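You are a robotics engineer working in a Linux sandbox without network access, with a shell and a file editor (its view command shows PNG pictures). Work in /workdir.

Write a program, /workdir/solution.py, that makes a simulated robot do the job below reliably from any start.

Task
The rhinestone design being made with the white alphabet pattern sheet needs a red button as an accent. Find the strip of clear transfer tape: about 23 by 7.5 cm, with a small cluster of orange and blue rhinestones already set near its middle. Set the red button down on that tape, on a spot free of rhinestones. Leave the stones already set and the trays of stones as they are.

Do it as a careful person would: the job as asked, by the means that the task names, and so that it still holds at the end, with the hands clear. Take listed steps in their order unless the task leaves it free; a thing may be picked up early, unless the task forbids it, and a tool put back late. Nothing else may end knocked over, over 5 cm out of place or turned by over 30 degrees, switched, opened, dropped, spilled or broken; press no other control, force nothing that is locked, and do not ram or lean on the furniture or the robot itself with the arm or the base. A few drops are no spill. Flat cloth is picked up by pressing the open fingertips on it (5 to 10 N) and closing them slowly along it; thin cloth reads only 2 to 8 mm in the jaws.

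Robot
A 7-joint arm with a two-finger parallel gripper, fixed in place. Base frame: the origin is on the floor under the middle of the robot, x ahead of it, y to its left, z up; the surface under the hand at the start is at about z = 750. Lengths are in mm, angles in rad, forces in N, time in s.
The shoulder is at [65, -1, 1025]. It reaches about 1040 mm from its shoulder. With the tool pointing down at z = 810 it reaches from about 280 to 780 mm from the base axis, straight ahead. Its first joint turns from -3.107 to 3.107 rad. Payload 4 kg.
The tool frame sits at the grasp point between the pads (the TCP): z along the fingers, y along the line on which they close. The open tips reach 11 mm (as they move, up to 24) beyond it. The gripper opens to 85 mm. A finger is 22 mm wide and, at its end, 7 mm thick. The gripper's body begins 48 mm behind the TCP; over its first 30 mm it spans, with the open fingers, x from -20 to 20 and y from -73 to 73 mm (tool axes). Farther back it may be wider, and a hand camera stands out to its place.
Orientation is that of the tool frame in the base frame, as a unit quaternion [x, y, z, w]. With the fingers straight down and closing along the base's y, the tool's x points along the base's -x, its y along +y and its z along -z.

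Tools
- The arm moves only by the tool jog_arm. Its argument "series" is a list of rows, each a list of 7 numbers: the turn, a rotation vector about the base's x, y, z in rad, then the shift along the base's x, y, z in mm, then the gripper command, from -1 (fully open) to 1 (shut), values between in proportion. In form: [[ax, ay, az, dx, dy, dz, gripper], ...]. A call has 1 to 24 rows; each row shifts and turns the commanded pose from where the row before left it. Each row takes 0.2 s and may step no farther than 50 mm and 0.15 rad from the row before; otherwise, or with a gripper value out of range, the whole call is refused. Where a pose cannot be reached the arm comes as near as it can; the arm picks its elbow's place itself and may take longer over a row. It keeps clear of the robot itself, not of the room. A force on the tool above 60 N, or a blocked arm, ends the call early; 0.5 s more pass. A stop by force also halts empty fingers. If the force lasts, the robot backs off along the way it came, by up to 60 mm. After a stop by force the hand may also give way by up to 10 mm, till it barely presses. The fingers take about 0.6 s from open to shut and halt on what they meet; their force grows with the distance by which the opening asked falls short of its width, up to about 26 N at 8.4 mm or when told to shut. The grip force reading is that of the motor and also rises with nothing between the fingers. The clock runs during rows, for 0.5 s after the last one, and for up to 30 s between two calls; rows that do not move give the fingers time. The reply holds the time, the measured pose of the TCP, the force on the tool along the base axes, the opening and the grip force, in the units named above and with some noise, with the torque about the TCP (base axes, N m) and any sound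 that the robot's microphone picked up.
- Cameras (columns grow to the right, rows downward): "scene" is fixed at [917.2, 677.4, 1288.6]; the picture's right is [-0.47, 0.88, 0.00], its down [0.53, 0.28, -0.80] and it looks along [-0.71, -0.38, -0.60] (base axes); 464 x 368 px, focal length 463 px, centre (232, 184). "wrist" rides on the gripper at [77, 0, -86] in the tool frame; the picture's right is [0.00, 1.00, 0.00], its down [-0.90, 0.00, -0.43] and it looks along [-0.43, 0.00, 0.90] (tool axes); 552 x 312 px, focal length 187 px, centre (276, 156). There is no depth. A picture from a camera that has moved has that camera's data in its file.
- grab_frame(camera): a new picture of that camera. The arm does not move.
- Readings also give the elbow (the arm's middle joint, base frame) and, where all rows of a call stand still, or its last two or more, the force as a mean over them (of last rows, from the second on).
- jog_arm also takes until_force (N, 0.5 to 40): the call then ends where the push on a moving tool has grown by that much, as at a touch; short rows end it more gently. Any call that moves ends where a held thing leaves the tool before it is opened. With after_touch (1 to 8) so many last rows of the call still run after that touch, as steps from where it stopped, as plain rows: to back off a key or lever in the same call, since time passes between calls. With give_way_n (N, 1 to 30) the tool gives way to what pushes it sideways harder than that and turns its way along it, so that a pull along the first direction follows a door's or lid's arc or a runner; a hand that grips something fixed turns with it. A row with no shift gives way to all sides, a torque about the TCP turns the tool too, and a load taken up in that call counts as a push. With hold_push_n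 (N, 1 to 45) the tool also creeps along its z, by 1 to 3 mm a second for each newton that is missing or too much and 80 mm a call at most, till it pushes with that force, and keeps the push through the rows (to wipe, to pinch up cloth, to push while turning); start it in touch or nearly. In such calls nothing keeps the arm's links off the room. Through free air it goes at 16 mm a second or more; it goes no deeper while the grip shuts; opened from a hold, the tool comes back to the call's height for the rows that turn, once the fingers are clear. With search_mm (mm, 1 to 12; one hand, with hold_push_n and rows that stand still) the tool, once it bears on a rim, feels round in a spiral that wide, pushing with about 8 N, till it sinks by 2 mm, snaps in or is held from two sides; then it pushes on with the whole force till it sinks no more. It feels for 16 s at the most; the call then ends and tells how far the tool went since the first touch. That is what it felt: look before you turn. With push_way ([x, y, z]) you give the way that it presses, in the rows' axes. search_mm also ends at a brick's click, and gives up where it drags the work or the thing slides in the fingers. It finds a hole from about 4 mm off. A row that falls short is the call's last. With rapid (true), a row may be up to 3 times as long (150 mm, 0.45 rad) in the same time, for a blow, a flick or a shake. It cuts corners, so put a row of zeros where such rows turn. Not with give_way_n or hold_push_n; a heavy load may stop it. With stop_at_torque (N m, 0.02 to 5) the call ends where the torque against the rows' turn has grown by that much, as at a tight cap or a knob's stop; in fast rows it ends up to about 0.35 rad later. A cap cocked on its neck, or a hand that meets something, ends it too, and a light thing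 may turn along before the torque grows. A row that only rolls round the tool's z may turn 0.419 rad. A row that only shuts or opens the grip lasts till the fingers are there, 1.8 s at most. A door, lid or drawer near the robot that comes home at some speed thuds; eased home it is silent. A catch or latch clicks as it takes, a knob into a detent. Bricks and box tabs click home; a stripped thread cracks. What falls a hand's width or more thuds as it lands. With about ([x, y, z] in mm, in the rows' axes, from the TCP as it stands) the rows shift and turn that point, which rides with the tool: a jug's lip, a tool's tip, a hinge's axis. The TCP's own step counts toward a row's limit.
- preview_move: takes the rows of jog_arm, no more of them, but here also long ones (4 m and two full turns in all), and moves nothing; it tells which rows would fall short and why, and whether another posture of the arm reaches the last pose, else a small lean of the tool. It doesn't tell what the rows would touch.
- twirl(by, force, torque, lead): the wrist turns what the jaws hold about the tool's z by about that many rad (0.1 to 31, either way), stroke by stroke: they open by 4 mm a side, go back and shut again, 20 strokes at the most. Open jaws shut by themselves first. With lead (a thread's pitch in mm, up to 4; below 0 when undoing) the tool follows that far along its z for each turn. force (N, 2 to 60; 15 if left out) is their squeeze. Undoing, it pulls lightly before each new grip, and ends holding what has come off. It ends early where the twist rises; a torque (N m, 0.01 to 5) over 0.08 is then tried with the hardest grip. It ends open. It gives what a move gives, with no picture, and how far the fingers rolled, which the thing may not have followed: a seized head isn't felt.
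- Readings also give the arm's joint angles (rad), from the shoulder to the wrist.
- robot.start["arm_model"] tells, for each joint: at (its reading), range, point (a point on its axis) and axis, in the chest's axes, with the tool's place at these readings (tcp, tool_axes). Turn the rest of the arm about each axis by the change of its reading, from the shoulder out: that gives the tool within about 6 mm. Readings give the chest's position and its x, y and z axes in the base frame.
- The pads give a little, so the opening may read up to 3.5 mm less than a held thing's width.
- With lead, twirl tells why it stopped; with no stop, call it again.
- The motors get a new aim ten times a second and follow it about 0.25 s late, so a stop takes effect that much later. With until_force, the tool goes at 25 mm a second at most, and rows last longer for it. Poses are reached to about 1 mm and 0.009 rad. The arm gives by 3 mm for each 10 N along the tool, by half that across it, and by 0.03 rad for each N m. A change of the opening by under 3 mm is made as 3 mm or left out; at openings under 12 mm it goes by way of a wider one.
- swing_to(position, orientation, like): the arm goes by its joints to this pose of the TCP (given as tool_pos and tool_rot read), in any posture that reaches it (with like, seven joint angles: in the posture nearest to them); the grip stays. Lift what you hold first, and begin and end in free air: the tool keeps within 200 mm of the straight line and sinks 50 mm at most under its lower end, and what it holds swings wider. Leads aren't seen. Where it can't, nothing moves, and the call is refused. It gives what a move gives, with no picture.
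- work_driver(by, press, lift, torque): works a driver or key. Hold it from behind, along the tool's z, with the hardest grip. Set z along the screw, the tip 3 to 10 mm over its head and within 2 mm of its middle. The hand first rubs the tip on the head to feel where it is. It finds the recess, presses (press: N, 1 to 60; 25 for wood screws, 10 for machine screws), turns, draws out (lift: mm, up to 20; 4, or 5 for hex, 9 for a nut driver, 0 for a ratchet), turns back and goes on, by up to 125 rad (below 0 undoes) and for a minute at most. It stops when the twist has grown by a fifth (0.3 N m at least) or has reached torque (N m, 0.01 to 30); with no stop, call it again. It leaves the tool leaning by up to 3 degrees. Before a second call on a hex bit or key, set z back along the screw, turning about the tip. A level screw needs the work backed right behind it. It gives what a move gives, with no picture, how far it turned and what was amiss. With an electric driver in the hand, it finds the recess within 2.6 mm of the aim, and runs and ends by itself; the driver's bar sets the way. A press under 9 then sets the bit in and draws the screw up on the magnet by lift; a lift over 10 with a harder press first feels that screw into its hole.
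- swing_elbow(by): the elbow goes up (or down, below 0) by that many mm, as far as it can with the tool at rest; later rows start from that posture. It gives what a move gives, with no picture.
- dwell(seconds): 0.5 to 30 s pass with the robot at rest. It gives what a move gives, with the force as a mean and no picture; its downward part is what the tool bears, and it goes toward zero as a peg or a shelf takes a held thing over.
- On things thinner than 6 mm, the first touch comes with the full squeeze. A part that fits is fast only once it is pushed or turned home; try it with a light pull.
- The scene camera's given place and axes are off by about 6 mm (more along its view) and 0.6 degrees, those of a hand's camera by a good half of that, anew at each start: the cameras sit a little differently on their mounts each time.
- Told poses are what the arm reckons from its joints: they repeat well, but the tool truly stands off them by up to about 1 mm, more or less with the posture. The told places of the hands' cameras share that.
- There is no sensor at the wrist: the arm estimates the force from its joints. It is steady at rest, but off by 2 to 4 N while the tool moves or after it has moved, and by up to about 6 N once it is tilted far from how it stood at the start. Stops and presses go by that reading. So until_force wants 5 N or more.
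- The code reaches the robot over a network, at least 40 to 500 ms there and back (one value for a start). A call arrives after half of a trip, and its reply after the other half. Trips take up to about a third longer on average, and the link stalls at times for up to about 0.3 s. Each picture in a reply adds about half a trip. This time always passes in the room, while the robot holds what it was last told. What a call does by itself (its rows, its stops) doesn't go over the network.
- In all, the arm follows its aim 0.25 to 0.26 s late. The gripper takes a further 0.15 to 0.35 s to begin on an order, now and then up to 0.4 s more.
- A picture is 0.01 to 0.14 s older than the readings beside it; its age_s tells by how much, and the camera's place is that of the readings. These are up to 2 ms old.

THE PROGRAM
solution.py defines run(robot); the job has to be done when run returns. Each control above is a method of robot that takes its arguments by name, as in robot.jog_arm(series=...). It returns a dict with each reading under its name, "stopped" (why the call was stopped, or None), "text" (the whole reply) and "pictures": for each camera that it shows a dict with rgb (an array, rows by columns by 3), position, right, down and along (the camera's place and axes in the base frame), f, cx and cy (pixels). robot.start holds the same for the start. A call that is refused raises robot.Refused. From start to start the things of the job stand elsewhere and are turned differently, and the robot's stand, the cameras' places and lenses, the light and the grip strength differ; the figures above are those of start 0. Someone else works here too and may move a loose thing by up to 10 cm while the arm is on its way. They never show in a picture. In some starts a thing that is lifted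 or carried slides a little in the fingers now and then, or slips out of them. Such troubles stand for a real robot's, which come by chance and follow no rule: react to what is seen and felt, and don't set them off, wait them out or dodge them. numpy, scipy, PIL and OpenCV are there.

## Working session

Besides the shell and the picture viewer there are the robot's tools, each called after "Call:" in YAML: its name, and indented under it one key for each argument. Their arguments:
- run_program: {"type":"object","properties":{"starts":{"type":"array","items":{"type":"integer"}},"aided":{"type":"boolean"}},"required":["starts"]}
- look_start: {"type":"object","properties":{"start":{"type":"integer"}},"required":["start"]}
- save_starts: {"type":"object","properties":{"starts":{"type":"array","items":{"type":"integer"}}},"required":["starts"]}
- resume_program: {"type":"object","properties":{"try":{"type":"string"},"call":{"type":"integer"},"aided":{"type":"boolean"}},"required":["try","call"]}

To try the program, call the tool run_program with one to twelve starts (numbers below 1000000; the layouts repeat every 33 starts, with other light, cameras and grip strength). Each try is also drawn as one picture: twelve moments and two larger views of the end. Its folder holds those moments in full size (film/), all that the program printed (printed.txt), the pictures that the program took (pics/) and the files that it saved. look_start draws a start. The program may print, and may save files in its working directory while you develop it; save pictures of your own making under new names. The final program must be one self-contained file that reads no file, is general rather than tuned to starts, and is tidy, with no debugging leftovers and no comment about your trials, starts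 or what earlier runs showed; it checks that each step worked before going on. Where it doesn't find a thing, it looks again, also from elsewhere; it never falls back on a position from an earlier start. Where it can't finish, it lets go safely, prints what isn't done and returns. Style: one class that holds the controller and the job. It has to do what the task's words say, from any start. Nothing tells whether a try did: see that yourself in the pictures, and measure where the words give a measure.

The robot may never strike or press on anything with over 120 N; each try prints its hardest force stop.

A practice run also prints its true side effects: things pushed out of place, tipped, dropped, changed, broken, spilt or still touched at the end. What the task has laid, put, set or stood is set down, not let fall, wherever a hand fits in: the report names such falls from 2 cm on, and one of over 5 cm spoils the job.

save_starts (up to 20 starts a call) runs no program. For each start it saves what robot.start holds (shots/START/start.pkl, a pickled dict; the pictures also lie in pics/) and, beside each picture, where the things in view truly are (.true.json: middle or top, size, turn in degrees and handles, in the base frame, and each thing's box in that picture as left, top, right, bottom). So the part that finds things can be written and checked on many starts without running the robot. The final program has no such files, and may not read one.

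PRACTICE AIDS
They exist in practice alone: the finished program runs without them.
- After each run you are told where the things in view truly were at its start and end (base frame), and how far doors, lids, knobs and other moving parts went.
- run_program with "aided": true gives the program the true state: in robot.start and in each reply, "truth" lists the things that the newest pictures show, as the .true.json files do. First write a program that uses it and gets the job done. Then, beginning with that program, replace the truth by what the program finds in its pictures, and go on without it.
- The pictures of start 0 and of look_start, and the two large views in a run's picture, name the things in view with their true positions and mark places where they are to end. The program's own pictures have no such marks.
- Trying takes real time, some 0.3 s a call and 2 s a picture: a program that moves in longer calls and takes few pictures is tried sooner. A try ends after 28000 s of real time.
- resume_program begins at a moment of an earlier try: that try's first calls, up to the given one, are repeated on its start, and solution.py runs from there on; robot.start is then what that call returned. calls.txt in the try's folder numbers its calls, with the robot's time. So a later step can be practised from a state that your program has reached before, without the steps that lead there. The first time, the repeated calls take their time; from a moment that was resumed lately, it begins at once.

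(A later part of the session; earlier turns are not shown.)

```bash
cd /workdir && cat core.py && cat mk.sh dbg.py near.py
```

```text
"""Set the red button down on the clear transfer tape, on a spot free of rhinestones.

Lengths are in mm, angles in rad. A place is an (x, y) on the table in the base frame, a
height is measured from the table top. A pose is (x, y, z, yaw, lean) of the TCP: yaw is the
heading of the hand's camera side, and lean tips the fingers toward that heading.
"""
from itertools import product
from types import SimpleNamespace

import cv2
import numpy as np
from scipy.spatial import cKDTree
from scipy.spatial.transform import Rotation


class ButtonOnTape:
    """Finds the tape and the button in pictures, then picks, carries and sets down."""

    # The things.
    TABLE_Z = 750.0
    BUTTON_RADIUS = 11.0
    BUTTON_THICKNESS = 4.0
    TAPE_HEIGHT = 1.6           # at most, with the sheet under it
    TAPE_LENGTH = 228.0
    TAPE_WIDTHS = (62.0, 80.0)
    ALPHABET_SIZE = (196.0, 48.0)
    ROLL_RADIUS = 37.0
    ROLL_HEIGHT = 68.0

    # The hand.
    OPENING = 36.0
    RELEASE_OPENING = 30.0
    FINGER_HALF_WIDTH = 11.0
    FINGER_OUTLINE = 8.7        # where the fingertip's outline lies along the tool's x
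    MAX_LEAN = 0.5
    TWISTS = np.radians(np.linspace(-165, 165, 45))     # yaws, counted from the arm's heading

    # Heights of the fingertips.
    TRAVEL_HEIGHT = 92.0
    CARRY_HEIGHT = 35.0
    LOOK_HEIGHT = 12.0
    PINCH_HEIGHT = 0.5

    ATTEMPTS = 8

    def __init__(self, robot):
        self.robot = robot
        self.reading = start = robot.start
        joints = np.array(start["arm_model"]["point"]) + start["chest position"]
        self.shoulder = np.array([joints[0, 0], joints[0, 1], joints[1, 2]])
        self.reach = sum(np.linalg.norm(joints[i + 2] - joints[i]) for i in (1, 3)) - 8.0
        self.hand_length = np.linalg.norm(joints[5] - start["tool_pos"])
        self.take_measured_pose()
        self.camera_mount = self.turn.inv().apply(
            start["pictures"]["wrist"]["position"] - self.aim[:3])
        self.mount_error = np.zeros(3)
        self.mount_contrast = 0.25
        self.grip = -1.0
        self.slipped = False
        self.tape = self.button = self.grasp = None
        self.rolls = []
        self.grasps_tried = []

    # ------------------------------------------------------------------ geometry

    @staticmethod
    def direction(angle):
        return np.array([np.cos(angle), np.sin(angle)])

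    @classmethod
    def axes(cls, angle):
        """Rows: the unit vectors along and across a heading."""
        return np.array([cls.direction(angle), cls.direction(angle + np.pi / 2)])

    @staticmethod
    def tip_length(opening):
        """How far the fingertips stand beyond the TCP; they swing on a parallelogram."""
        return np.sqrt(57.5 ** 2 - (opening / 2 - 5.5) ** 2) - 33.0

    @staticmethod
    def project(picture, points):
        """Column and row of points; those behind the camera fall outside the picture."""
        rays = points - picture["position"]
        depth = rays @ picture["along"]
        scale = picture["f"] / np.maximum(depth, 1.0)
        cols = picture["cx"] - 0.5 + scale * (rays @ picture["right"])
        rows = picture["cy"] - 0.5 + scale * (rays @ picture["down"])
        return np.where(depth > 1.0, cols, -1.0), rows

    @staticmethod
    def rays(picture, cols, rows):
        """Lines of sight through pixels, scaled to unit depth."""
        right = (np.asarray(cols) + 0.5 - picture["cx"]) / picture["f"]
        down = (np.asarray(rows) + 0.5 - picture["cy"]) / picture["f"]
        return (picture["along"] + np.multiply.outer(right, picture["right"])
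                + np.multiply.outer(down, picture["down"]))

    def top_view(self, picture, centre, angle, half_size, pitch, height=0.0):
        """The picture's log brightness, redrawn as a map of a level plane."""
        u, v = (np.arange(-round(h / pitch), round(h / pitch) + 1) * pitch for h in half_size)
        local = np.stack(np.meshgrid(u, v), axis=-1)
        places = centre + local @ self.axes(angle)
        level = np.full(places.shape[:2] + (1,), self.TABLE_Z + height)
        cols, rows = self.project(picture, np.concatenate([places, level], axis=-1))
        grey = np.log(picture["rgb"].astype(np.float32).mean(axis=2) + 8.0)
        seen = (cols >= 0) & (rows >= 0) & (cols <= grey.shape[1] - 1) & (rows <= grey.shape[0] - 1)
        shade = cv2.remap(grey - np.float32(np.percentile(grey, 90)),
                          np.clip(cols, -1, 9999).astype(np.float32),
                          np.clip(rows, -1, 9999).astype(np.float32),
                          cv2.INTER_LINEAR, borderMode=cv2.BORDER_REPLICATE)
        return SimpleNamespace(shade=shade, seen=seen, places=places, local=local, u=u, v=v,
                               pitch=pitch)

    @staticmethod
    def disc(diameter, pitch):
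        size = 2 * round(diameter / pitch / 2) + 1
        return cv2.getStructuringElement(cv2.MORPH_ELLIPSE, (size, size))

    @staticmethod
    def blur(image, sigma, pitch):
        return cv2.GaussianBlur(image.astype(np.float32), (0, 0), sigma / pitch)

    def ink(self, view, size=12.0):
        """How much darker small marks are than the ground about them, and that ground."""
        shade = self.blur(view.shade, 0.6, view.pitch)
        ground = cv2.morphologyEx(shade, cv2.MORPH_CLOSE, self.disc(size, view.pitch))
        return ground - shade, ground

    # ---------------------------------------------------------------- perception

    def see_buttons(self, picture, tolerance=0.4):
        """Places of the deep red, round, button-sized things in a picture, best first."""
        rgb = picture["rgb"].astype(np.float32)
        grey = rgb.mean(axis=2)
        white = np.median(rgb[grey >= np.percentile(grey, 75)], axis=0)
        rgb *= 200.0 / np.maximum(white, 1.0)
        red = (rgb[..., 0] - rgb[..., 1:].max(axis=2)) / (rgb[..., 0] + 25.0)
        count, labels, stats, _ = cv2.connectedComponentsWithStats((red > 0.22).astype(np.uint8))
        found = []
        for label in range(1, count):
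            if stats[label, cv2.CC_STAT_AREA] < 15:
                continue
            blob = labels == label
            redness = np.percentile(red[blob], 80)
            rows, cols = np.nonzero(blob & (red > 0.5 * redness))
            rays = self.rays(picture, cols, rows)
            if redness < 0.38 or rays[:, 2].max() > -0.1:
                continue
            depth = (self.TABLE_Z + self.BUTTON_THICKNESS / 2 - picture["position"][2]) / rays[:, 2]
            points = (picture["position"] + depth[:, None] * rays)[:, :2]
            weights = depth ** 3
            place = np.average(points, axis=0, weights=weights)
            sizes = 2 * np.sqrt(np.abs(np.linalg.eigvalsh(np.cov(points.T, aweights=weights))))
            misfit = np.abs(np.log(sizes / self.BUTTON_RADIUS + 1e-3)).max()
            if misfit < tolerance:
                found.append((misfit - redness, place))
        return [place for _, place in sorted(found, key=lambda item: item[0])]

    def see_alphabet(self, picture, centre, half_size):
        """The block of dotted letters: a long, evenly marked patch with blank paper beside it."""
        view = self.top_view(picture, centre, 0.0, (half_size, half_size), 1.5)
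        ink, ground = self.ink(view, 14.0)
        marked = np.clip((self.blur(np.minimum(ink, 0.3), 4.0, view.pitch) - 0.025) / 0.035, 0, 1)
        marked[ground < -0.9] = -0.5
        marked[~view.seen] = 0.3
        pitch = 2 * view.pitch
        marked, places = marked[::2, ::2], view.places[::2, ::2]
        length, width = self.ALPHABET_SIZE
        span = np.arange(-40, 41) * pitch
        grid = np.stack(np.meshgrid(span, span), axis=-1)
        best = None
        for angle in np.arange(0, np.pi, np.pi / 60):
            u, v = np.moveaxis(np.abs(grid @ self.axes(angle).T), -1, 0)
            inside = (u < length / 2) & (v < width / 2)
            beside = (u < length / 2 + 12) & (v < width / 2 + 22) & ~(
                (u < length / 2 + 4) & (v < width / 2 + 6))
            score = (cv2.filter2D(marked, -1, (inside / inside.sum()).astype(np.float32))
                     - cv2.filter2D(np.abs(marked), -1, (beside / beside.sum()).astype(np.float32)))
            peak = np.unravel_index(score.argmax(), score.shape)
            if best is None or score[peak] > best.score:
                best = SimpleNamespace(score=float(score[peak]), centre=places[peak], angle=angle)
        return best

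    def brightness_steps(self, view, axis):
        """Sharp, faint rises of the bare paper's brightness along an axis of the map.

        Gives the rise and a weight that is zero where print or things are in the way.
        """
        ink, ground = self.ink(view)
        bare = (view.seen & (ground > -1.0) & (ink < 0.06)).astype(np.uint8)
        bare = cv2.erode(bare, np.ones((3, 3), np.uint8)).astype(np.float32)

        def band(near, far):
            reach = round(max(abs(near), abs(far)) / view.pitch)
            offsets = np.arange(-reach, reach + 1) * view.pitch
            kernel = np.outer((offsets >= near) & (offsets <= far), np.ones(round(4 / view.pitch)))
            kernel = (kernel if axis == 0 else kernel.T).astype(np.float32) / kernel.sum()
            share = cv2.filter2D(bare, -1, kernel)
            return cv2.filter2D(bare * view.shade, -1, kernel) / np.maximum(share, 1e-3), share

        (high, high_share), (low, low_share) = band(0.5, 3.0), band(-3.0, -0.5)
        weight = np.clip(2 * np.minimum(high_share, low_share) - 0.6, 0, 1)
        rise = high - low
        size = (round(4 / view.pitch), 2 * round(10 / view.pitch) + 1)[::1 if axis == 0 else -1]
        slope = cv2.blur(rise * weight, size) / np.maximum(cv2.blur(weight, size), 1e-3)
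        return np.clip(rise - slope, -0.02, 0.02) / 0.02, weight

    def see_tape(self, picture, near):
        """The tape as a slightly darker strip with two long, straight, parallel edges."""
        def edges(angle):
            view = self.top_view(picture, near.centre, angle, (150, 90), 0.75)
            rise, weight = self.brightness_steps(view, 0)
            profile = (rise * weight).sum(axis=1) / (weight.sum(axis=1) + 60)
            gap = view.v[None, :] - view.v[:, None]
            fits = (gap >= self.TAPE_WIDTHS[0]) & (gap <= self.TAPE_WIDTHS[1])
            pair = np.sqrt(np.outer(np.maximum(-profile, 0), np.maximum(profile, 0))) * fits
            low, high = np.unravel_index(pair.argmax(), pair.shape)
            return SimpleNamespace(score=float(pair[low, high]), angle=angle, view=view, low=low,
                                   high=high, along=(rise * weight)[high] - (rise * weight)[low])

        fit = max(map(edges, near.angle + np.radians(np.arange(-12, 12.1, 0.75))),
                  key=lambda fit: fit.score)
        view = fit.view
        rise, weight = (a[fit.low + 4:fit.high - 3] for a in self.brightness_steps(view, 1))
        ends = cv2.dilate(np.abs((rise * weight).sum(axis=0))[None], np.ones((1, 5)))[0]
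        half = round(self.TAPE_LENGTH / 2 / view.pitch)
        middles = np.arange(half, len(view.u) - half)
        support = [(fit.along[m - half:m + half] - 0.2).sum() + ends[m - half] + ends[m + half]
                   for m in middles]
        offset = [view.u[middles[np.argmax(support)]], (view.v[fit.low] + view.v[fit.high]) / 2]
        return SimpleNamespace(score=fit.score, angle=fit.angle,
                               centre=near.centre + offset @ self.axes(fit.angle),
                               width=view.v[fit.high] - view.v[fit.low])

    def printed(self, places, alphabet):
        """Which places lie in the block of letters."""
        from_letters = np.abs((places - alphabet.centre) @ self.axes(alphabet.angle).T)
        return (from_letters < np.array(self.ALPHABET_SIZE) / 2 + [12, 8]).all(axis=-1)

    def see_marks(self, picture, tape, alphabet):
        """Places of stones and other things on and about the tape, but for print and button."""
        view = self.top_view(picture, tape.centre, tape.angle, (150, 70), 0.75)
        ink = self.blur(self.ink(view)[0], 0.6, view.pitch)
        printed = self.printed(view.places, alphabet)
        dots = view.seen & printed & (ink > 0.08) & (ink == cv2.dilate(ink, self.disc(3, view.pitch)))
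        if dots.sum() < 20:
            return np.empty((0, 2))
        limit = np.median(ink[dots]) * np.where(printed, 1.55, 0.6)
        marks = view.places[view.seen & (ink > limit)]
        for button in self.see_buttons(picture):
            marks = marks[np.linalg.norm(marks - button, axis=1) > self.BUTTON_RADIUS + 4]
        return marks

    def stone_darkness(self, picture, stones):
        """How dark a picture is at or just beside the stones' places; hidden counts as dark."""
        middle, half_size = stones.mean(axis=0), 130
        view = self.top_view(picture, middle, 0.0, (half_size, half_size), 1.0)
        ink, ground = self.ink(view)
        darkness = np.where(view.seen & (ground > -0.9), self.blur(ink, 0.8, view.pitch), 1.0)
        cols, rows = np.round(stones - middle + half_size).astype(int).T
        return max(darkness[rows + down, cols + right].mean()
                   for down, right in product(range(-7, 8), repeat=2))

    def tape_unmoved(self, picture):
        """Whether the stones, and so the tape, still lie where they lay when it was found."""
        return self.stone_darkness(picture, self.tape.stones) > 0.6 * self.tape.darkness

    def note_roll(self, picture, near):
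        """Notes the roll of tape, the one tall thing about: a dark core in a bright ring."""
        view = self.top_view(picture, near, 0.0, (280, 280), 2.0, self.ROLL_HEIGHT)
        span = np.arange(-17, 18) * view.pitch
        radius = np.hypot(*np.meshgrid(span, span))

        def share(mask, kernel):
            return cv2.filter2D(mask.astype(np.float32), -1, (kernel / kernel.sum()).astype(np.float32))

        core, ring = radius < 16, (radius > 22) & (radius < 33)
        dark, bright = view.seen & (view.shade < -0.8), view.seen & (view.shade > -0.7)
        score = (share(dark, core) - 2 * share(bright, core)
                 + share(bright, ring) - 2 * share(dark, ring))
        peak = np.unravel_index(score.argmax(), score.shape)
        if score[peak] > 1.5:
            roll = view.places[peak]
            self.rolls = [old for old in self.rolls if np.linalg.norm(old - roll) > 45] + [roll]

    def see_clutter(self, picture, button):
        """Places round the button that differ from the bare table, with their weights."""
        view = self.top_view(picture, button, 0.0, (110, 110), 1.5)
        smooth = cv2.medianBlur(np.clip(200 + 80 * view.shade, 0, 255).astype(np.uint8), 31)
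        contrast = np.abs(view.shade - (smooth - 200.0) / 80)
        _, labels, stats, _ = cv2.connectedComponentsWithStats((view.shade < -0.9).astype(np.uint8))
        floor = (labels > 0) & (stats[labels, cv2.CC_STAT_AREA] * view.pitch ** 2 > 3000)
< truncated lines 294-545 >
...A picture from high above a place, or None if the arm does not get there."""
        pose = self.camera_pose(place, 295, self.bearing(place), 0.32)
        return self.look() if pose is not None and self.travel(pose) else None

    def inspect_tape(self, alphabet):
        """Looks closely, from several sides if need be, for the tape over an alphabet."""
        for height, along, lean in ((180, 0, 0.15), (215, 40, 0.3), (180, -40, 0.0), (250, 0, 0.45)):
            bearing = self.bearing(alphabet.centre)
            yaw = bearing + self.wrap(2 * (alphabet.angle + np.pi / 2 - bearing)) / 2
            offset = along * self.direction(alphabet.angle) + height * (0.15 - lean) * self.direction(yaw)
            pose = self.camera_pose(alphabet.centre + offset, height, yaw, lean)
            if pose is None or not self.travel(pose):
                continue
            picture = self.look()
            alphabet = self.see_alphabet(picture, alphabet.centre, 200)
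            if alphabet.score < 0.3:
                return False
            tape = self.see_tape(picture, alphabet)
            tape.marks = self.see_marks(picture, tape, alphabet)
            central = (np.abs(self.on_tape(tape.marks, tape)) < [45, tape.width / 2]).all(axis=1)
            if tape.score > 0.4 and 20 < central.sum() < 900:
                tape.alphabet, tape.viewpoint, tape.stones = alphabet, pose, tape.marks[central]
                tape.darkness = self.stone_darkness(picture, tape.stones)
                self.tape = tape
                return True
        return False

    def find_tape(self):
        """Finds the alphabet from afar and the tape on it from near by."""
        def pictures():
            yield self.look("scene")
            yield self.look()
            for place in self.sweep():
                yield self.overview(place)

        for picture in filter(None, pictures()):
            alphabet = self.see_alphabet(picture, self.shoulder[:2] + [250, 150], 780)
            if alphabet.score > 0.45 and self.inspect_tape(alphabet):
                return
        raise RuntimeError("the transfer tape was not found")

    def find_button(self):
        """Finds the button, and gives a picture from straight above it."""
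        def guesses():
            if self.button is not None:
                yield self.button
            yield from self.see_buttons(self.look("scene"))
            yield self.tape.centre
            yield from self.sweep()

        for place in guesses():
            for _ in range(3):
                picture = self.overview(place)
                buttons = self.see_buttons(picture) if picture else []
                if not buttons:
                    break
                self.button = buttons[0]
                if np.linalg.norm(self.button - place) < 35:
                    return picture
                place = self.button
        raise RuntimeError("the red button was not found")

    # ------------------------------------------------------------------ planning

    def on_tape(self, places, tape):
        """Places in the tape's own axes, from its middle."""
        return (np.asarray(places) - tape.centre) @ self.axes(tape.angle).T

    def choose_spot(self):
        """A spot on the tape's middle line with room for the fingers, best on the button's side."""
        local = np.stack(np.meshgrid(np.arange(-76, 77, 2), np.arange(-6, 7, 2)), axis=-1).reshape(-1, 2)
        spots = self.tape.centre + local @ self.axes(self.tape.angle)
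        room = cKDTree(self.tape.marks).query(spots)[0]
        stones, button = self.on_tape([self.tape.stones.mean(axis=0), self.button], self.tape)[:, 0]
        past_stones = (local[:, 0] - stones) * (button - stones) < 0
        merit = np.minimum(room, 33) - np.abs(local) @ [0.08, 0.3] - 4 * past_stones
        for index in np.argsort(-merit):
            if room[index] > 26 and self.least_lean(spots[index], 0.0) is not None:
                return spots[index]
        raise RuntimeError("no free spot on the tape is within reach")

    def choose_grasp(self, picture, spot):
        """A deep, well centred pinch with hand and camera clear of the button's neighbours."""
        self.note_roll(picture, self.button)
        places, weights = self.see_clutter(picture, self.button)
        lean_at_spot = self.least_lean(spot, 0.0)
        failed = np.array([grasp.yaw for grasp in self.grasps_tried
                           if np.linalg.norm(grasp.place - self.button) < 6])
        options = []
        for twist in self.TWISTS:
            yaw, lean = self.bearing(self.button) + twist, self.least_lean(self.button, twist)
            if lean is None:
                continue
            lean = np.copysign(max(abs(lean), lean_at_spot), lean)
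            for offset in np.linspace(-7.5, 7.5, 5):
                pose = self.pinch_pose(self.button, 0, yaw, lean, offset)
                gap = self.hand_clearance(pose)
                sight = self.sight_clearance(pose + [0, 0, self.LOOK_HEIGHT, 0, 0], self.button)
                depth_lost = self.FINGER_HALF_WIDTH * abs(np.tan(lean)) + offset * np.tan(lean)
                outside = np.abs((places - self.button) @ self.axes(yaw).T + [offset, 0]) - [13, 30]
                crowding = weights @ np.exp(-np.linalg.norm(np.maximum(outside, 0), axis=1) / 4)
                cost = (0.3 * twist ** 2 + 0.04 * offset ** 2 + 5 * depth_lost ** 2 + 0.5 * crowding
                        + 0.02 * max(20 - gap, 0) ** 2 + 0.5 * max(4 - gap, 0) ** 2
                        + 0.06 * max(16 - sight, 0) ** 2
                        + 4 * np.exp(-(self.wrap(failed - yaw) / 0.3) ** 2).sum())
                if gap > -8 and depth_lost < self.BUTTON_THICKNESS / 2:
                    options.append((cost, yaw, lean, offset))
        self.require(options, "the button lies where the hand cannot take it")
        _, yaw, lean, offset = min(options)
        return SimpleNamespace(place=self.button, yaw=yaw, lean=lean, offset=offset, height=0.0,
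                               confirmed=len(failed) > 1)

    def yaw_at(self, place):
        """The yaw nearest to the grasp's at which the held button gets to a place."""
        twist = self.wrap(self.grasp.yaw - self.bearing(self.grasp.place))
        yaws = self.bearing(place) + self.TWISTS
        return min(yaws, key=lambda yaw: abs(yaw - self.bearing(self.grasp.place) - twist)
                   + 10 * (not self.reachable(self.grasp_pose(place, 0, yaw))))

    # ------------------------------------------------------------------- the job

    def line_up(self, height):
        """Brings the pinch over the button as the camera shows it from a height."""
        buttons = self.see_buttons(self.look(), 0.25)
        self.require(buttons or self.grasp.confirmed, "the button is not to be seen under the hand")
        self.button = next(iter(buttons), self.button)
        self.require(np.linalg.norm(self.button - self.grasp.place) < 12, "the button has moved")
        self.move(self.grasp_pose(self.button, height, self.grasp.yaw))

    def pick_up(self):
        """Comes down over the button under the camera's watch and pinches it by its rim."""
        self.grasps_tried.append(self.grasp)
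        for height, go in ((self.CARRY_HEIGHT, self.travel), (self.LOOK_HEIGHT, self.descend)):
            self.require(go(self.grasp_pose(self.button, height, self.grasp.yaw)),
                         "the hand did not get down to the button")
            self.line_up(height)
        ground = self.touch_down(-10.0)
        self.require(ground is not None and ground < self.BUTTON_THICKNESS - 1.2,
                     "the fingers did not come down beside the button")
        growth = self.tip_length(2 * self.BUTTON_RADIUS) - self.tip_length(self.OPENING)
        self.settle_at(ground + self.PINCH_HEIGHT + growth)
        self.set_opening(0)
        self.grasp.height = self.tip_height()
        self.require(self.holding(), "the fingers missed the button")
        self.shift_height(self.CARRY_HEIGHT, 8.0)
        self.require(self.holding(), "the button slipped out as it was lifted")

    def carry(self, place):
        """Carries the button to above a place, low unless the roll is in the way."""
        goal = self.grasp_pose(place, self.CARRY_HEIGHT, self.yaw_at(place))
        least_gap = min(8.0, self.hand_clearance(self.aim) - 1, self.hand_clearance(goal) - 1)
        blocked = any(self.hand_clearance(pose) < least_gap for pose in self.path(self.aim, goal, 10.0))
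        arrived = self.travel(goal) if blocked else self.move(goal, 20.0)
        return arrived and self.holding()

    def lower(self):
        """Lowers the button onto the surface without pressing it, which could shove the sheet."""
        height = self.grasp.height + self.TAPE_HEIGHT
        self.shift_height(min(height + 12 - self.tip_height(), 0), 6.0)
        if self.holding() and self.touch_down(height + 3.5) is None and self.holding():
            self.settle_at(height)
        return self.holding()

    def let_go(self):
        """Opens and draws back. Empty fingers rise first, lest they drag what they rest on."""
        if self.reading["gripper_width"] > 2 and not self.slipped:
            self.set_opening(max(self.RELEASE_OPENING, self.reading["gripper_width"] + 5))
        self.shift_height(20.0, 5.0)
        self.set_opening(self.OPENING)

    def back_out(self):
        """Leaves the hand empty, open and high; a button still held goes back to where it lay."""
        if self.holding():
            self.carry(self.grasp.place)
        if self.holding():
            self.lower()
        if self.grip == 1:
            self.let_go()
        self.rise()

    def check_result(self):
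        """Looks whether the button lies wholly on the tape and clear of the stones."""
        self.travel(self.tape.viewpoint)
        picture = self.look()
        if not self.tape_unmoved(picture):
            self.find_tape()
            picture = self.look()
        buttons = self.see_buttons(picture, 0.25)
        self.require(buttons, "the button is not to be seen on the tape")
        self.button = buttons[0]
        margin = (np.array([self.TAPE_LENGTH, self.tape.width]) / 2 - self.BUTTON_RADIUS
                  - np.abs(self.on_tape(self.button, self.tape)))
        self.require(margin.min() > 4, "the button does not lie wholly on the tape")
        room = np.linalg.norm(self.tape.marks - self.button, axis=1).min() - self.BUTTON_RADIUS
        self.require(room > 6, "the button lies too near to the rhinestones")

    def attempt(self):
        """One go at the whole transfer, with a check after each step."""
        if self.tape is None:
            self.find_tape()
        picture = self.find_button()
        spot = self.choose_spot()
        self.grasp = self.choose_grasp(picture, spot)
        self.pick_up()
        self.require(self.carry(spot), "the button did not get to the tape")
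        if not self.tape_unmoved(self.look()):
            self.tape = None
        self.require(self.tape, "the tape has moved")
        self.require(self.lower(), "the button was not set down")
        self.let_go()
        self.button = spot
        self.check_result()
        self.rise()

    def run(self):
        self.set_opening(self.OPENING)
        scene = self.robot.start["pictures"]["scene"]
        for button in self.see_buttons(scene)[:1]:
            self.button = button
            self.note_roll(scene, button)
        for attempts_left in reversed(range(self.ATTEMPTS)):
            try:
                self.attempt()
            except (RuntimeError, self.robot.Refused) as problem:
                self.back_out()
                print(f"{'Trying again' if attempts_left else 'Not done'}: {problem}.")
            else:
                print("Done: the red button lies on the tape, clear of the rhinestones.")
                return


def run(robot):
    ButtonOnTape(robot).run()
#!/bin/bash
cd /workdir; if [ "$1" = final ]; then cp core.py solution.py; else cat core.py dbg.py $1 > solution.py; fi
python -c "import solution"


def _wrap(name, show):
    f = getattr(ButtonOnTape, name)
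    def g(self, *a, **k):
        r = f(self, *a, **k)
        t = show(self, r, a)
        if t: print(t)
        return r
    setattr(ButtonOnTape, name, g)
R = lambda x, n=1: np.round(x, n).tolist() if x is not None else None
_wrap("see_tape", lambda s, r, a: f"tape {a[1].score:.2f} {r.score:.2f} {R(r.centre,0)} w{r.width}")
_wrap("choose_grasp", lambda s, r, a: f"grasp {R(r.place)} tw{np.degrees(r.yaw-s.bearing(r.place)):.0f} ln{r.lean:.2f} of{r.offset} gap{s.hand_clearance(s.pinch_pose(r.place,0,r.yaw,r.lean,r.offset)):.0f} rolls{R(s.rolls,0)} mc{s.mount_contrast:.2f}")
_wrap("touch_down", lambda s, r, a: r is not None and f"touch {R(r,2)}")
_wrap("settle_at", lambda s, r, a: f"settle {a[0]:.2f} {s.tip_height()-a[0]:.2f} w{s.reading['gripper_width']} fz{s.reading['ft_force'][2]}")
_wrap("stone_darkness", lambda s, r, a: f"dark {r:.2f} n{len(a[1])}")
_wrap("check_result", lambda s, r, a: f"end {R(s.on_tape(s.button,s.tape))} {R(s.button)}")
_wrap("move", lambda s, r, a: None if r or "as much as was asked" in str(s.reading["stopped"]) else f"move {str(s.reading['stopped'])[:50]} {s.reading['tool_pos']} h{s.tip_height():.1f}")


def relocate(J, where):
    """practice only: put the button somewhere awkward, then forget everything"""
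    J.set_opening(36)
    scene = J.robot.start["pictures"]["scene"]
    J.button = J.see_buttons(scene)[0]
    J.find_tape()
    side = np.sign(J.on_tape(J.tape.alphabet.centre, J.tape)[1])
    ax = J.axes(J.tape.angle) * side
    guess = J.tape.centre + np.array([347, -92]) @ ax
    J.note_roll(J.overview(guess), guess)
    target = where(J, ax)
    print("target", target.round(1))
    for _ in range(4):
        try:
            pic = J.find_button(); here = J.button
            J.button = target
            clutter = J.see_clutter; J.see_clutter = lambda p, b: (np.zeros((1, 2)), np.zeros(1))
            g = J.choose_grasp(pic, here); J.see_clutter = clutter
            yaw_t = g.yaw
            J.button = g.place = here
            J.grasp = g
            g.yaw = J.bearing(here) + (0 if np.cos(yaw_t - J.bearing(target)) > 0 else 2.8 * np.sign(np.sin(yaw_t - J.bearing(target))))
            J.pick_up()
            J.travel(J.grasp_pose(target, 35, yaw_t)); J.require(J.lower(), "lost"); J.let_go(); J.rise()
            break
        except RuntimeError as e:
            print("setup", e); J.back_out()
    J.tape = J.grasp = None; J.rolls = []; J.grasps_tried = []
    print("---")


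def run(robot):
    J = ButtonOnTape(robot)
    rng = np.random.default_rng(int(robot.start["pictures"]["scene"]["rgb"].sum()))
    def where(J, ax):
        d, a = rng.uniform(51, 60), np.radians(rng.uniform(120, 225))
        print("d", round(d, 1), "angle", round(np.degrees(a)))
        return J.rolls[-1] + d * J.direction(a) @ ax
    relocate(J, where)
    J.run()
```

```bash
cd /workdir && sed -n 288,550p core.py
```

```text
        view = self.top_view(picture, button, 0.0, (110, 110), 1.5)
        smooth = cv2.medianBlur(np.clip(200 + 80 * view.shade, 0, 255).astype(np.uint8), 31)
        contrast = np.abs(view.shade - (smooth - 200.0) / 80)
        _, labels, stats, _ = cv2.connectedComponentsWithStats((view.shade < -0.9).astype(np.uint8))
        floor = (labels > 0) & (stats[labels, cv2.CC_STAT_AREA] * view.pitch ** 2 > 3000)
        floor = cv2.dilate(floor.astype(np.uint8), self.disc(8, view.pitch)) > 0
        distance = np.linalg.norm(view.local, axis=2)
        things = (view.seen & ~floor & ~self.printed(view.places, self.tape.alphabet)
                  & (contrast > 0.12) & (distance > self.BUTTON_RADIUS + 6) & (distance < 65))
        weights = np.minimum(contrast[things], 0.5) * view.pitch ** 2
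        return (np.vstack([view.places[things], self.tape.marks]),
                np.concatenate([weights, np.ones(len(self.tape.marks))]))

    def calibrate_camera(self, picture):
        """Finds the open fingertips in a picture, which tells how the camera sits on the hand."""
        tool, turn = np.array(self.reading["tool_pos"]), Rotation.from_quat(self.reading["tool_rot"])
        half, tip = self.reading["gripper_width"] / 2, self.tip_length(self.OPENING)
        grey = picture["rgb"].astype(np.float32).mean(axis=2)
        grey /= np.percentile(grey, 90)
        shifts = np.stack(np.meshgrid(*[np.arange(-18, 18.1, 0.5)] * 2), axis=-1).reshape(-1, 1, 2)

        def brightness(points):
            pixels = np.column_stack(self.project(picture, tool + turn.apply(points)))
            spots = (pixels + shifts).astype(np.float32)
            return cv2.remap(grey, spots[..., 0], spots[..., 1], cv2.INTER_LINEAR).mean(axis=1)

        found, contrast = [], np.inf
        for side in (-1, 1):
            front = np.array([[self.FINGER_OUTLINE, side * (half + y), tip] for y in range(1, 7)])
            inner = np.array([[x, side * half, tip] for x in range(-7, 8, 2)])
            edges = np.array([brightness(line + out) - brightness(line - out)
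                              for line, out in ((front, [1, 0, 0]), (inner, [0, -side, 0]))])
            best = edges.sum(axis=0).argmax()
            found.append(shifts[best, 0])
            contrast = min(contrast, edges[:, best].min())
        if contrast < self.mount_contrast or (np.abs(found[0] - found[1]) > [7, 2]).any():
            return
        middle = np.array([self.FINGER_OUTLINE, 0, tip])
        pixel = np.array(self.project(picture, tool + turn.apply(middle))) + np.mean(found, axis=0)
        ray = turn.inv().apply(self.rays(picture, *pixel))
        camera = turn.inv().apply(picture["position"] - tool)
        self.mount_error = middle - (camera + ray * (tip - camera[2]) / ray[2])
        self.mount_contrast = contrast

    def look(self, camera="wrist"):
        """A new picture; the hand camera's place is corrected for its mount."""
        picture = dict(self.robot.grab_frame(camera=camera)["pictures"][camera])
        if camera == "wrist":
            if abs(self.reading["gripper_width"] - self.OPENING) < 3:
                self.calibrate_camera(picture)
            picture["position"] = picture["position"] + self.turn.apply(self.mount_error)
        return picture

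    # --------------------------------------------------------------------- poses

    def bearing(self, place):
        """The heading from the arm's first joint to a place."""
        return np.arctan2(place[1] - self.shoulder[1], place[0] - self.shoulder[0])

    @staticmethod
    def wrap(angle):
        return (angle + np.pi) % (2 * np.pi) - np.pi

    @staticmethod
    def attitude(yaw, lean):
        return Rotation.from_euler("ZYX", [yaw, -lean, np.pi])

    def raised(self, pose):
        """A pose lifted to the travel height, if it is lower."""
        travel_z = self.TABLE_Z + self.TRAVEL_HEIGHT + self.tip_length(self.OPENING)
        return np.array([*pose[:2], max(pose[2], travel_z), *pose[3:]])

    def overreach(self, pose):
        """By how much a pose, come to by way of the travel height, is out of the arm's reach."""
        wrist = self.raised(pose)[:3] - self.attitude(*pose[3:]).apply([0, 0, self.hand_length])
        return np.linalg.norm(wrist - self.shoulder) - self.reach

    def reachable(self, pose):
        return self.overreach(pose) <= 0

    def camera_pose(self, place, height, yaw, lean):
        """The pose with the camera above a place, leaning more if it is far away."""
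        for lean in np.arange(lean, 0.9, 0.03):
            camera = np.array([*place, self.TABLE_Z + height])
            pose = np.array([*(camera - self.attitude(yaw, lean).apply(self.camera_mount)), yaw, lean])
            if self.reachable(pose):
                return pose
        return None

    def corner_depth(self, turn, opening):
        """How far the fingers' lowest corner lies under the TCP."""
        corners = [[side * self.FINGER_HALF_WIDTH, 0, self.tip_length(opening)] for side in (-1, 1)]
        return -turn.apply(corners)[:, 2].min()

    def pinch_pose(self, place, height, yaw, lean, offset):
        """The pose with the pinch above a place and the fingers' lowest corner at a height.

        The pinch lies on the fingertips' edge, offset from its middle toward the camera side.
        """
        turn = self.attitude(yaw, lean)
        pinch = turn.apply([offset, 0, self.tip_length(self.OPENING)])
        z = self.TABLE_Z + height + self.corner_depth(turn, self.OPENING)
        return np.array([*(place - pinch[:2]), z, yaw, lean])

    def grasp_pose(self, place, height, yaw):
        return self.pinch_pose(place, height, yaw, self.grasp.lean, self.grasp.offset)

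    def tip_height(self):
        """The measured height of the fingers' lowest corner."""
        depth = self.corner_depth(self.turn, self.reading["gripper_width"])
        return self.reading["tool_pos"][2] - depth - self.TABLE_Z

    def least_lean(self, place, twist):
        """The least lean, tips away from the base, at which the fingers get to a place, or None."""
        outward = np.copysign(1.0, np.cos(twist))
        for lean in outward * np.arange(0, self.MAX_LEAN, 0.01):
            if self.reachable(self.pinch_pose(place, 0, self.bearing(place) + twist, lean, -8 * outward)):
                return lean
        return None

    def path(self, start, end, step):
        """Poses from one to another: round the base, within reach and the last joint's range."""
        def polar(pose):
            bearing = self.bearing(pose)
            return np.array([np.linalg.norm(pose[:2] - self.shoulder[:2]), bearing, pose[2],
                             self.wrap(pose[3] - bearing), pose[4]])

        def waypoint(radius, bearing, z, twist, lean):
            outward = self.direction(bearing)
            pose = np.array([*(self.shoulder[:2] + radius * outward), z, bearing + twist, lean])
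            pose[:2] -= 1.15 * max(self.overreach(pose) - allowed, 0) * outward
            return pose

        def waypoints(count):
            return np.array([waypoint(*values) for values in np.linspace(first, last, count + 1)])

        first, last = polar(start), polar(end)
        allowed = max(self.overreach(start), self.overreach(end), 0)
        last_joint = self.reading["joint angles"][6]
        if abs(first[3]) > 2.0 and first[3] * last_joint < -2.0:
            first[3] += 2 * np.pi * np.sign(last_joint)
        pace = 30 * np.diff(waypoints(30), axis=0)
        rows = np.linalg.norm(pace[:, :3], axis=1) / step, np.linalg.norm(pace[:, 3:], axis=1) / 0.13
        return list(waypoints(int(np.max(rows)) + 1)[1:])

    def gap_to_roll(self, points, margin):
        """The gap between the roll and those of some points that come below its top."""
        low = points[points[:, 2] < self.TABLE_Z + self.ROLL_HEIGHT + margin, :2]
        distances = [np.linalg.norm(low - roll, axis=1) for roll in self.rolls]
        return np.min(distances, initial=np.inf) - self.ROLL_RADIUS

    def hand_clearance(self, pose):
        """The gap between the roll and the hand, which widens from its tips up."""
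        tip = self.tip_length(self.OPENING)
        hand = [[x * (12 + 0.12 * up), y * (25 + 0.47 * up), tip - up]
                for up in range(0, 101, 10) for x in (-1, 1) for y in np.linspace(-1, 1, 7)]
        return self.gap_to_roll(pose[:3] + self.attitude(*pose[3:]).apply(hand), 8.0)

    def sight_clearance(self, pose, place):
        """The gap between the roll and the hand camera's line of sight to a place."""
        camera = pose[:3] + self.attitude(*pose[3:]).apply(self.camera_mount)
        return self.gap_to_roll(np.linspace([*place, self.TABLE_Z], camera, 60), 0.0)

    # -------------------------------------------------------------------- motion

    def take_measured_pose(self):
        self.turn = Rotation.from_quat(self.reading["tool_rot"])
        yaw, pitch, _ = self.turn.as_euler("ZYX")
        self.aim = np.array([*self.reading["tool_pos"], yaw, -pitch])

    def move(self, pose, step=40.0, **options):
        """Moves to a pose. False if the move was stopped or fell short."""
        rows = []
        for waypoint in self.path(self.aim, pose, step) + [pose]:
            turn = self.attitude(*waypoint[3:])
            row = [*(turn * self.turn.inv()).as_rotvec(), *(waypoint - self.aim)[:3], self.grip]
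            rows.append([float(value) for value in row])
            self.aim, self.turn = np.array(waypoint), turn
        for first in range(0, len(rows), 24):
            self.reading = self.robot.jog_arm(series=rows[first:first + 24], **options)
            if self.reading["stopped"]:
                self.slipped |= "left the tool" in self.reading["stopped"]
                break
        if options and self.reading["stopped"]:
            self.aim[2] = self.reading["tool_pos"][2]
            return False
        turn_error = (Rotation.from_quat(self.reading["tool_rot"]) * self.turn.inv()).magnitude()
        if (self.reading["stopped"] or turn_error > 0.06
                or np.linalg.norm(self.aim[:3] - self.reading["tool_pos"]) > 6):
            self.take_measured_pose()
            return False
        return True

    def shift_height(self, by, step=10.0, **options):
        return self.move(self.aim + [0, 0, by, 0, 0], step, **options)

    def rise(self):
        """Goes straight up to the travel height."""
        if self.raised(self.aim)[2] > self.aim[2] + 1:
            self.move(self.raised(self.aim), 25.0)

    def descend(self, pose):
        """Goes straight down to a pose, unless the hand meets something."""
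        return self.aim[2] < pose[2] + 1 or self.move(pose, 10.0, until_force=10)

    def travel(self, pose):
        """Goes to a pose over the top of the things on the table."""
        self.rise()
        return self.move(self.raised(pose)) and self.descend(pose)

    def set_opening(self, width):
        self.grip, self.slipped = 1 - 2 * width / 85.0, False
        self.reading = self.robot.jog_arm(series=[[0.0] * 6 + [self.grip]] * 2)

    def touch_down(self, lowest):
        """Feels its way down to a height. Gives the height of a touch on the way, or None.

        A stop well above the table counts only if a second try gets no farther.
        """
        previous = np.inf
        for _ in range(5):
            if self.shift_height(lowest - self.tip_height(), 1.0, until_force=6) or self.slipped:
                return None
            height = self.tip_height()
            if height < self.TAPE_HEIGHT or height > previous - 0.5:
                break
            previous = height
        return height

    def settle_at(self, height):
        """Brings the fingers to a height in one step from above; tiny steps are not followed."""
        for _ in range(3):
            self.shift_height(height + 3.5 - self.tip_height())
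            self.reading = self.robot.dwell(seconds=0.5)
            self.shift_height(height - self.tip_height())
            if abs(height - self.tip_height()) < 0.4 or self.slipped:
                return

    def holding(self):
        return self.grip == 1 and not self.slipped and 16 < self.reading["gripper_width"] < 26

    @staticmethod
    def require(condition, problem):
        if not condition:
            raise RuntimeError(problem)

    # ----------------------------------------------------------------- searching

    def sweep(self):
        """Places from which to look over the table, the nearest first."""
        here = self.bearing(self.aim)
        for bearing in sorted(np.radians(np.arange(-70, 111, 30)), key=lambda b: abs(b - here)):
            for radius in (480, 700):
                yield self.shoulder[:2] + radius * self.direction(bearing)

    def overview(self, place):
        """A picture from high above a place, or None if the arm does not get there."""
        pose = self.camera_pose(place, 295, self.bearing(place), 0.32)
        return self.look() if pose is not None and self.travel(pose) else None

    def inspect_tape(self, alphabet):
        """Looks closely, from several sides if need be, for the tape over an alphabet."""
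        for height, along, lean in ((180, 0, 0.15), (215, 40, 0.3), (180, -40, 0.0), (250, 0, 0.45)):
```

```bash
cd /workdir && ls runs | tail -12; cat exp3.py; for d in runs/014_*; do echo $d; cat $d/printed.txt | cut -c1-170 | head -40; done
```

```text
011_start32
011_start48
011_start49
012_start35
012_start42
012_start46
012_start48
013_start25
013_start7
014_start25
014_start32
014_start7


def run(robot):
    J = ButtonOnTape(robot)
    J.set_opening(36)
    J.button = J.see_buttons(robot.start["pictures"]["scene"])[0]
    J.tape = SimpleNamespace(centre=J.button)
    J.find_button()
    home = J.button.copy()
    so = J.set_opening
    J.holding = lambda: not J.slipped and 19.5 < J.reading["gripper_width"] < 26
    J.CARRY_HEIGHT = 16.0
    J.travel = lambda p: J.move(p)
    J.PINCH_HEIGHT = -0.2
    def watch():
        p = robot.grab_frame(camera="wrist")["pictures"]["wrist"]["rgb"].astype(float)[150:215, 250:302]
        m = np.clip((p[..., 0] - p[..., 1:].max(2)) / (p[..., 0] + 25) - .12, 0, .15)
        if m.sum() < 3: return "-"
        r = m.sum(1); y = (r * np.arange(65)).sum() / r.sum()
        return f"{y:.1f}/{np.sqrt((r * (np.arange(65) - y) ** 2).sum() / r.sum()):.1f}"
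    for n in range(12):
        w = (0, 18)[n % 2]
        J.set_opening = lambda x: so(w if x == 0 else x)
        J.grasp = SimpleNamespace(place=J.button, yaw=J.bearing(J.button), lean=0, offset=0, height=0, confirmed=False)
        try:
            J.move(J.grasp_pose(J.button, 30, J.grasp.yaw))
            J.pick_up()
            log = [J.reading["gripper_width"], J.reading["grip_force"], watch()]
            a = J.aim.copy(); a[:2] += home - J.button
            for k in range(4):
                J.move(a + [30 * (-1) ** k, 0, 0, 0, 0], 20.0)
                if J.holding(): J.move(a + [0, 30 * (-1) ** k, 0, 0, 0], 20.0)
                log.append(watch() if J.holding() else f"LOST {J.reading['gripper_width']} {J.slipped}")
                if not J.holding(): break
            if J.holding(): J.move(a); J.lower()
        except RuntimeError as e:
            log = [str(e)]
        J.let_go()
        print(w, round(J.grasp.height - G[0], 2), *log)
        J.move(J.pinch_pose(J.button, 75, J.grasp.yaw, 0, 0))
        b = J.see_buttons(J.look())
        if b: J.button = b[0]
G = [0]
_t = ButtonOnTape.touch_down
def _td(s, lo):
    r = _t(s, lo)
    if lo < 0 and r is not None: G[0] = r
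    return r
ButtonOnTape.touch_down = _td
runs/014_start25
0 0 the button has moved
18 -0.06 22.0 20.1 35.8/6.9 35.8/6.9 35.8/6.8 35.8/6.8 35.8/6.8
0 0.04 22.0 34.5 36.3/6.8 36.3/6.8 36.3/6.8 36.3/6.8 36.3/6.8
18 -0.08 21.7 20.3 36.9/6.8 36.9/6.8 36.8/6.8 36.8/6.8 LOST 16.3 True
0 -0.13 21.7 34.7 35.6/6.8 35.7/6.8 34.9/6.8 34.9/6.8 34.9/6.8
18 0.02 21.7 20.7 35.3/6.8 LOST 17.7 True
0 0.33 21.7 35.2 36.9/6.8 36.9/6.8 36.9/6.8 36.9/6.8 36.9/6.8
18 -0.1 21.3 20.2 36.6/6.8 36.6/6.8 36.5/6.7 36.6/6.8 36.6/6.7
0 0.15 21.3 34.8 35.9/6.8 35.9/6.8 LOST 0.0 True
18 0.39 21.7 20.8 36.0/6.8 36.1/6.8 36.0/6.8 36.1/6.8 36.0/6.8
0 0.17 21.7 35.5 35.9/6.8 35.9/6.8 35.9/6.8 35.9/6.8 35.9/6.8
18 0.2 21.3 19.9 36.2/6.8 LOST 15.2 True
runs/014_start32
0 0.34 21.6 40.5 36.9/6.7 37.7/6.5 37.0/6.9 37.3/6.5 37.1/7.0
18 0.24 21.6 19.4 36.2/7.0 35.9/6.9 35.9/6.8 35.8/6.9 36.2/6.9
0 0.21 21.6 40.4 36.9/6.6 37.0/6.8 37.0/6.8 37.1/6.8 37.1/6.8
18 0.61 21.1 19.6 36.6/6.6 36.6/6.5 36.5/6.5 36.3/6.5 36.5/6.6
0 0.31 21.6 40.6 37.1/6.5 37.6/6.5 LOST 0.0 True
18 0.26 21.6 18.9 37.1/6.8 36.9/6.8 36.8/6.7 37.1/6.8 37.1/6.8
0 0.01 21.6 40.7 36.0/6.8 LOST 18.5 False
18 0.06 21.6 18.7 36.3/6.4 36.4/6.5 35.9/6.6 36.5/6.4 36.0/6.9
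0 0.39 21.6 40.4 36.9/6.6 36.8/6.7 36.4/6.8 36.8/6.6 36.3/6.6
18 0.14 21.6 19.3 36.3/6.7 36.8/6.8 36.2/6.5 LOST 16.1 True
0 0.04 21.6 40.7 37.8/6.6 37.0/6.7 LOST 0.0 True
18 0.36 21.6 19.6 37.1/6.7 37.0/6.7 36.7/6.8 36.8/6.7 LOST 17.6 True
runs/014_start7
0 0.1 21.5 28.0 42.0/5.7 41.9/5.8 42.0/5.7 41.9/5.7 42.0/5.7
18 0.21 21.5 18.0 40.1/5.8 LOST 17.7 True
0 0.2 21.5 28.2 41.2/5.8 41.1/5.8 41.2/5.9 41.2/5.8 41.2/5.9
18 0.17 21.5 18.0 41.3/5.9 LOST 18.0 True
0 -0.13 21.5 27.5 41.5/5.7 41.4/5.7 41.5/5.7 41.5/5.7 41.5/5.7
18 0.31 21.5 18.6 40.8/5.8 40.8/5.8 LOST 17.7 True
0 0.17 21.5 27.3 40.8/5.7 40.8/5.7 40.7/5.7 LOST 0.0 True
18 -0.13 21.5 18.3 41.0/5.8 41.1/5.8 41.1/5.8 LOST 17.7 True
0 1.3 the button slipped out as it was lifted
18 0.17 21.5 18.7 41.0/5.8 LOST 16.8 True
0 0.2 21.5 27.7 40.3/5.8 40.3/5.8 40.4/5.8 40.3/5.8 40.4/5.8
18 0.21 21.5 18.3 41.0/5.8 41.1/5.8 41.1/5.8 41.0/5.8 41.1/5.8
```

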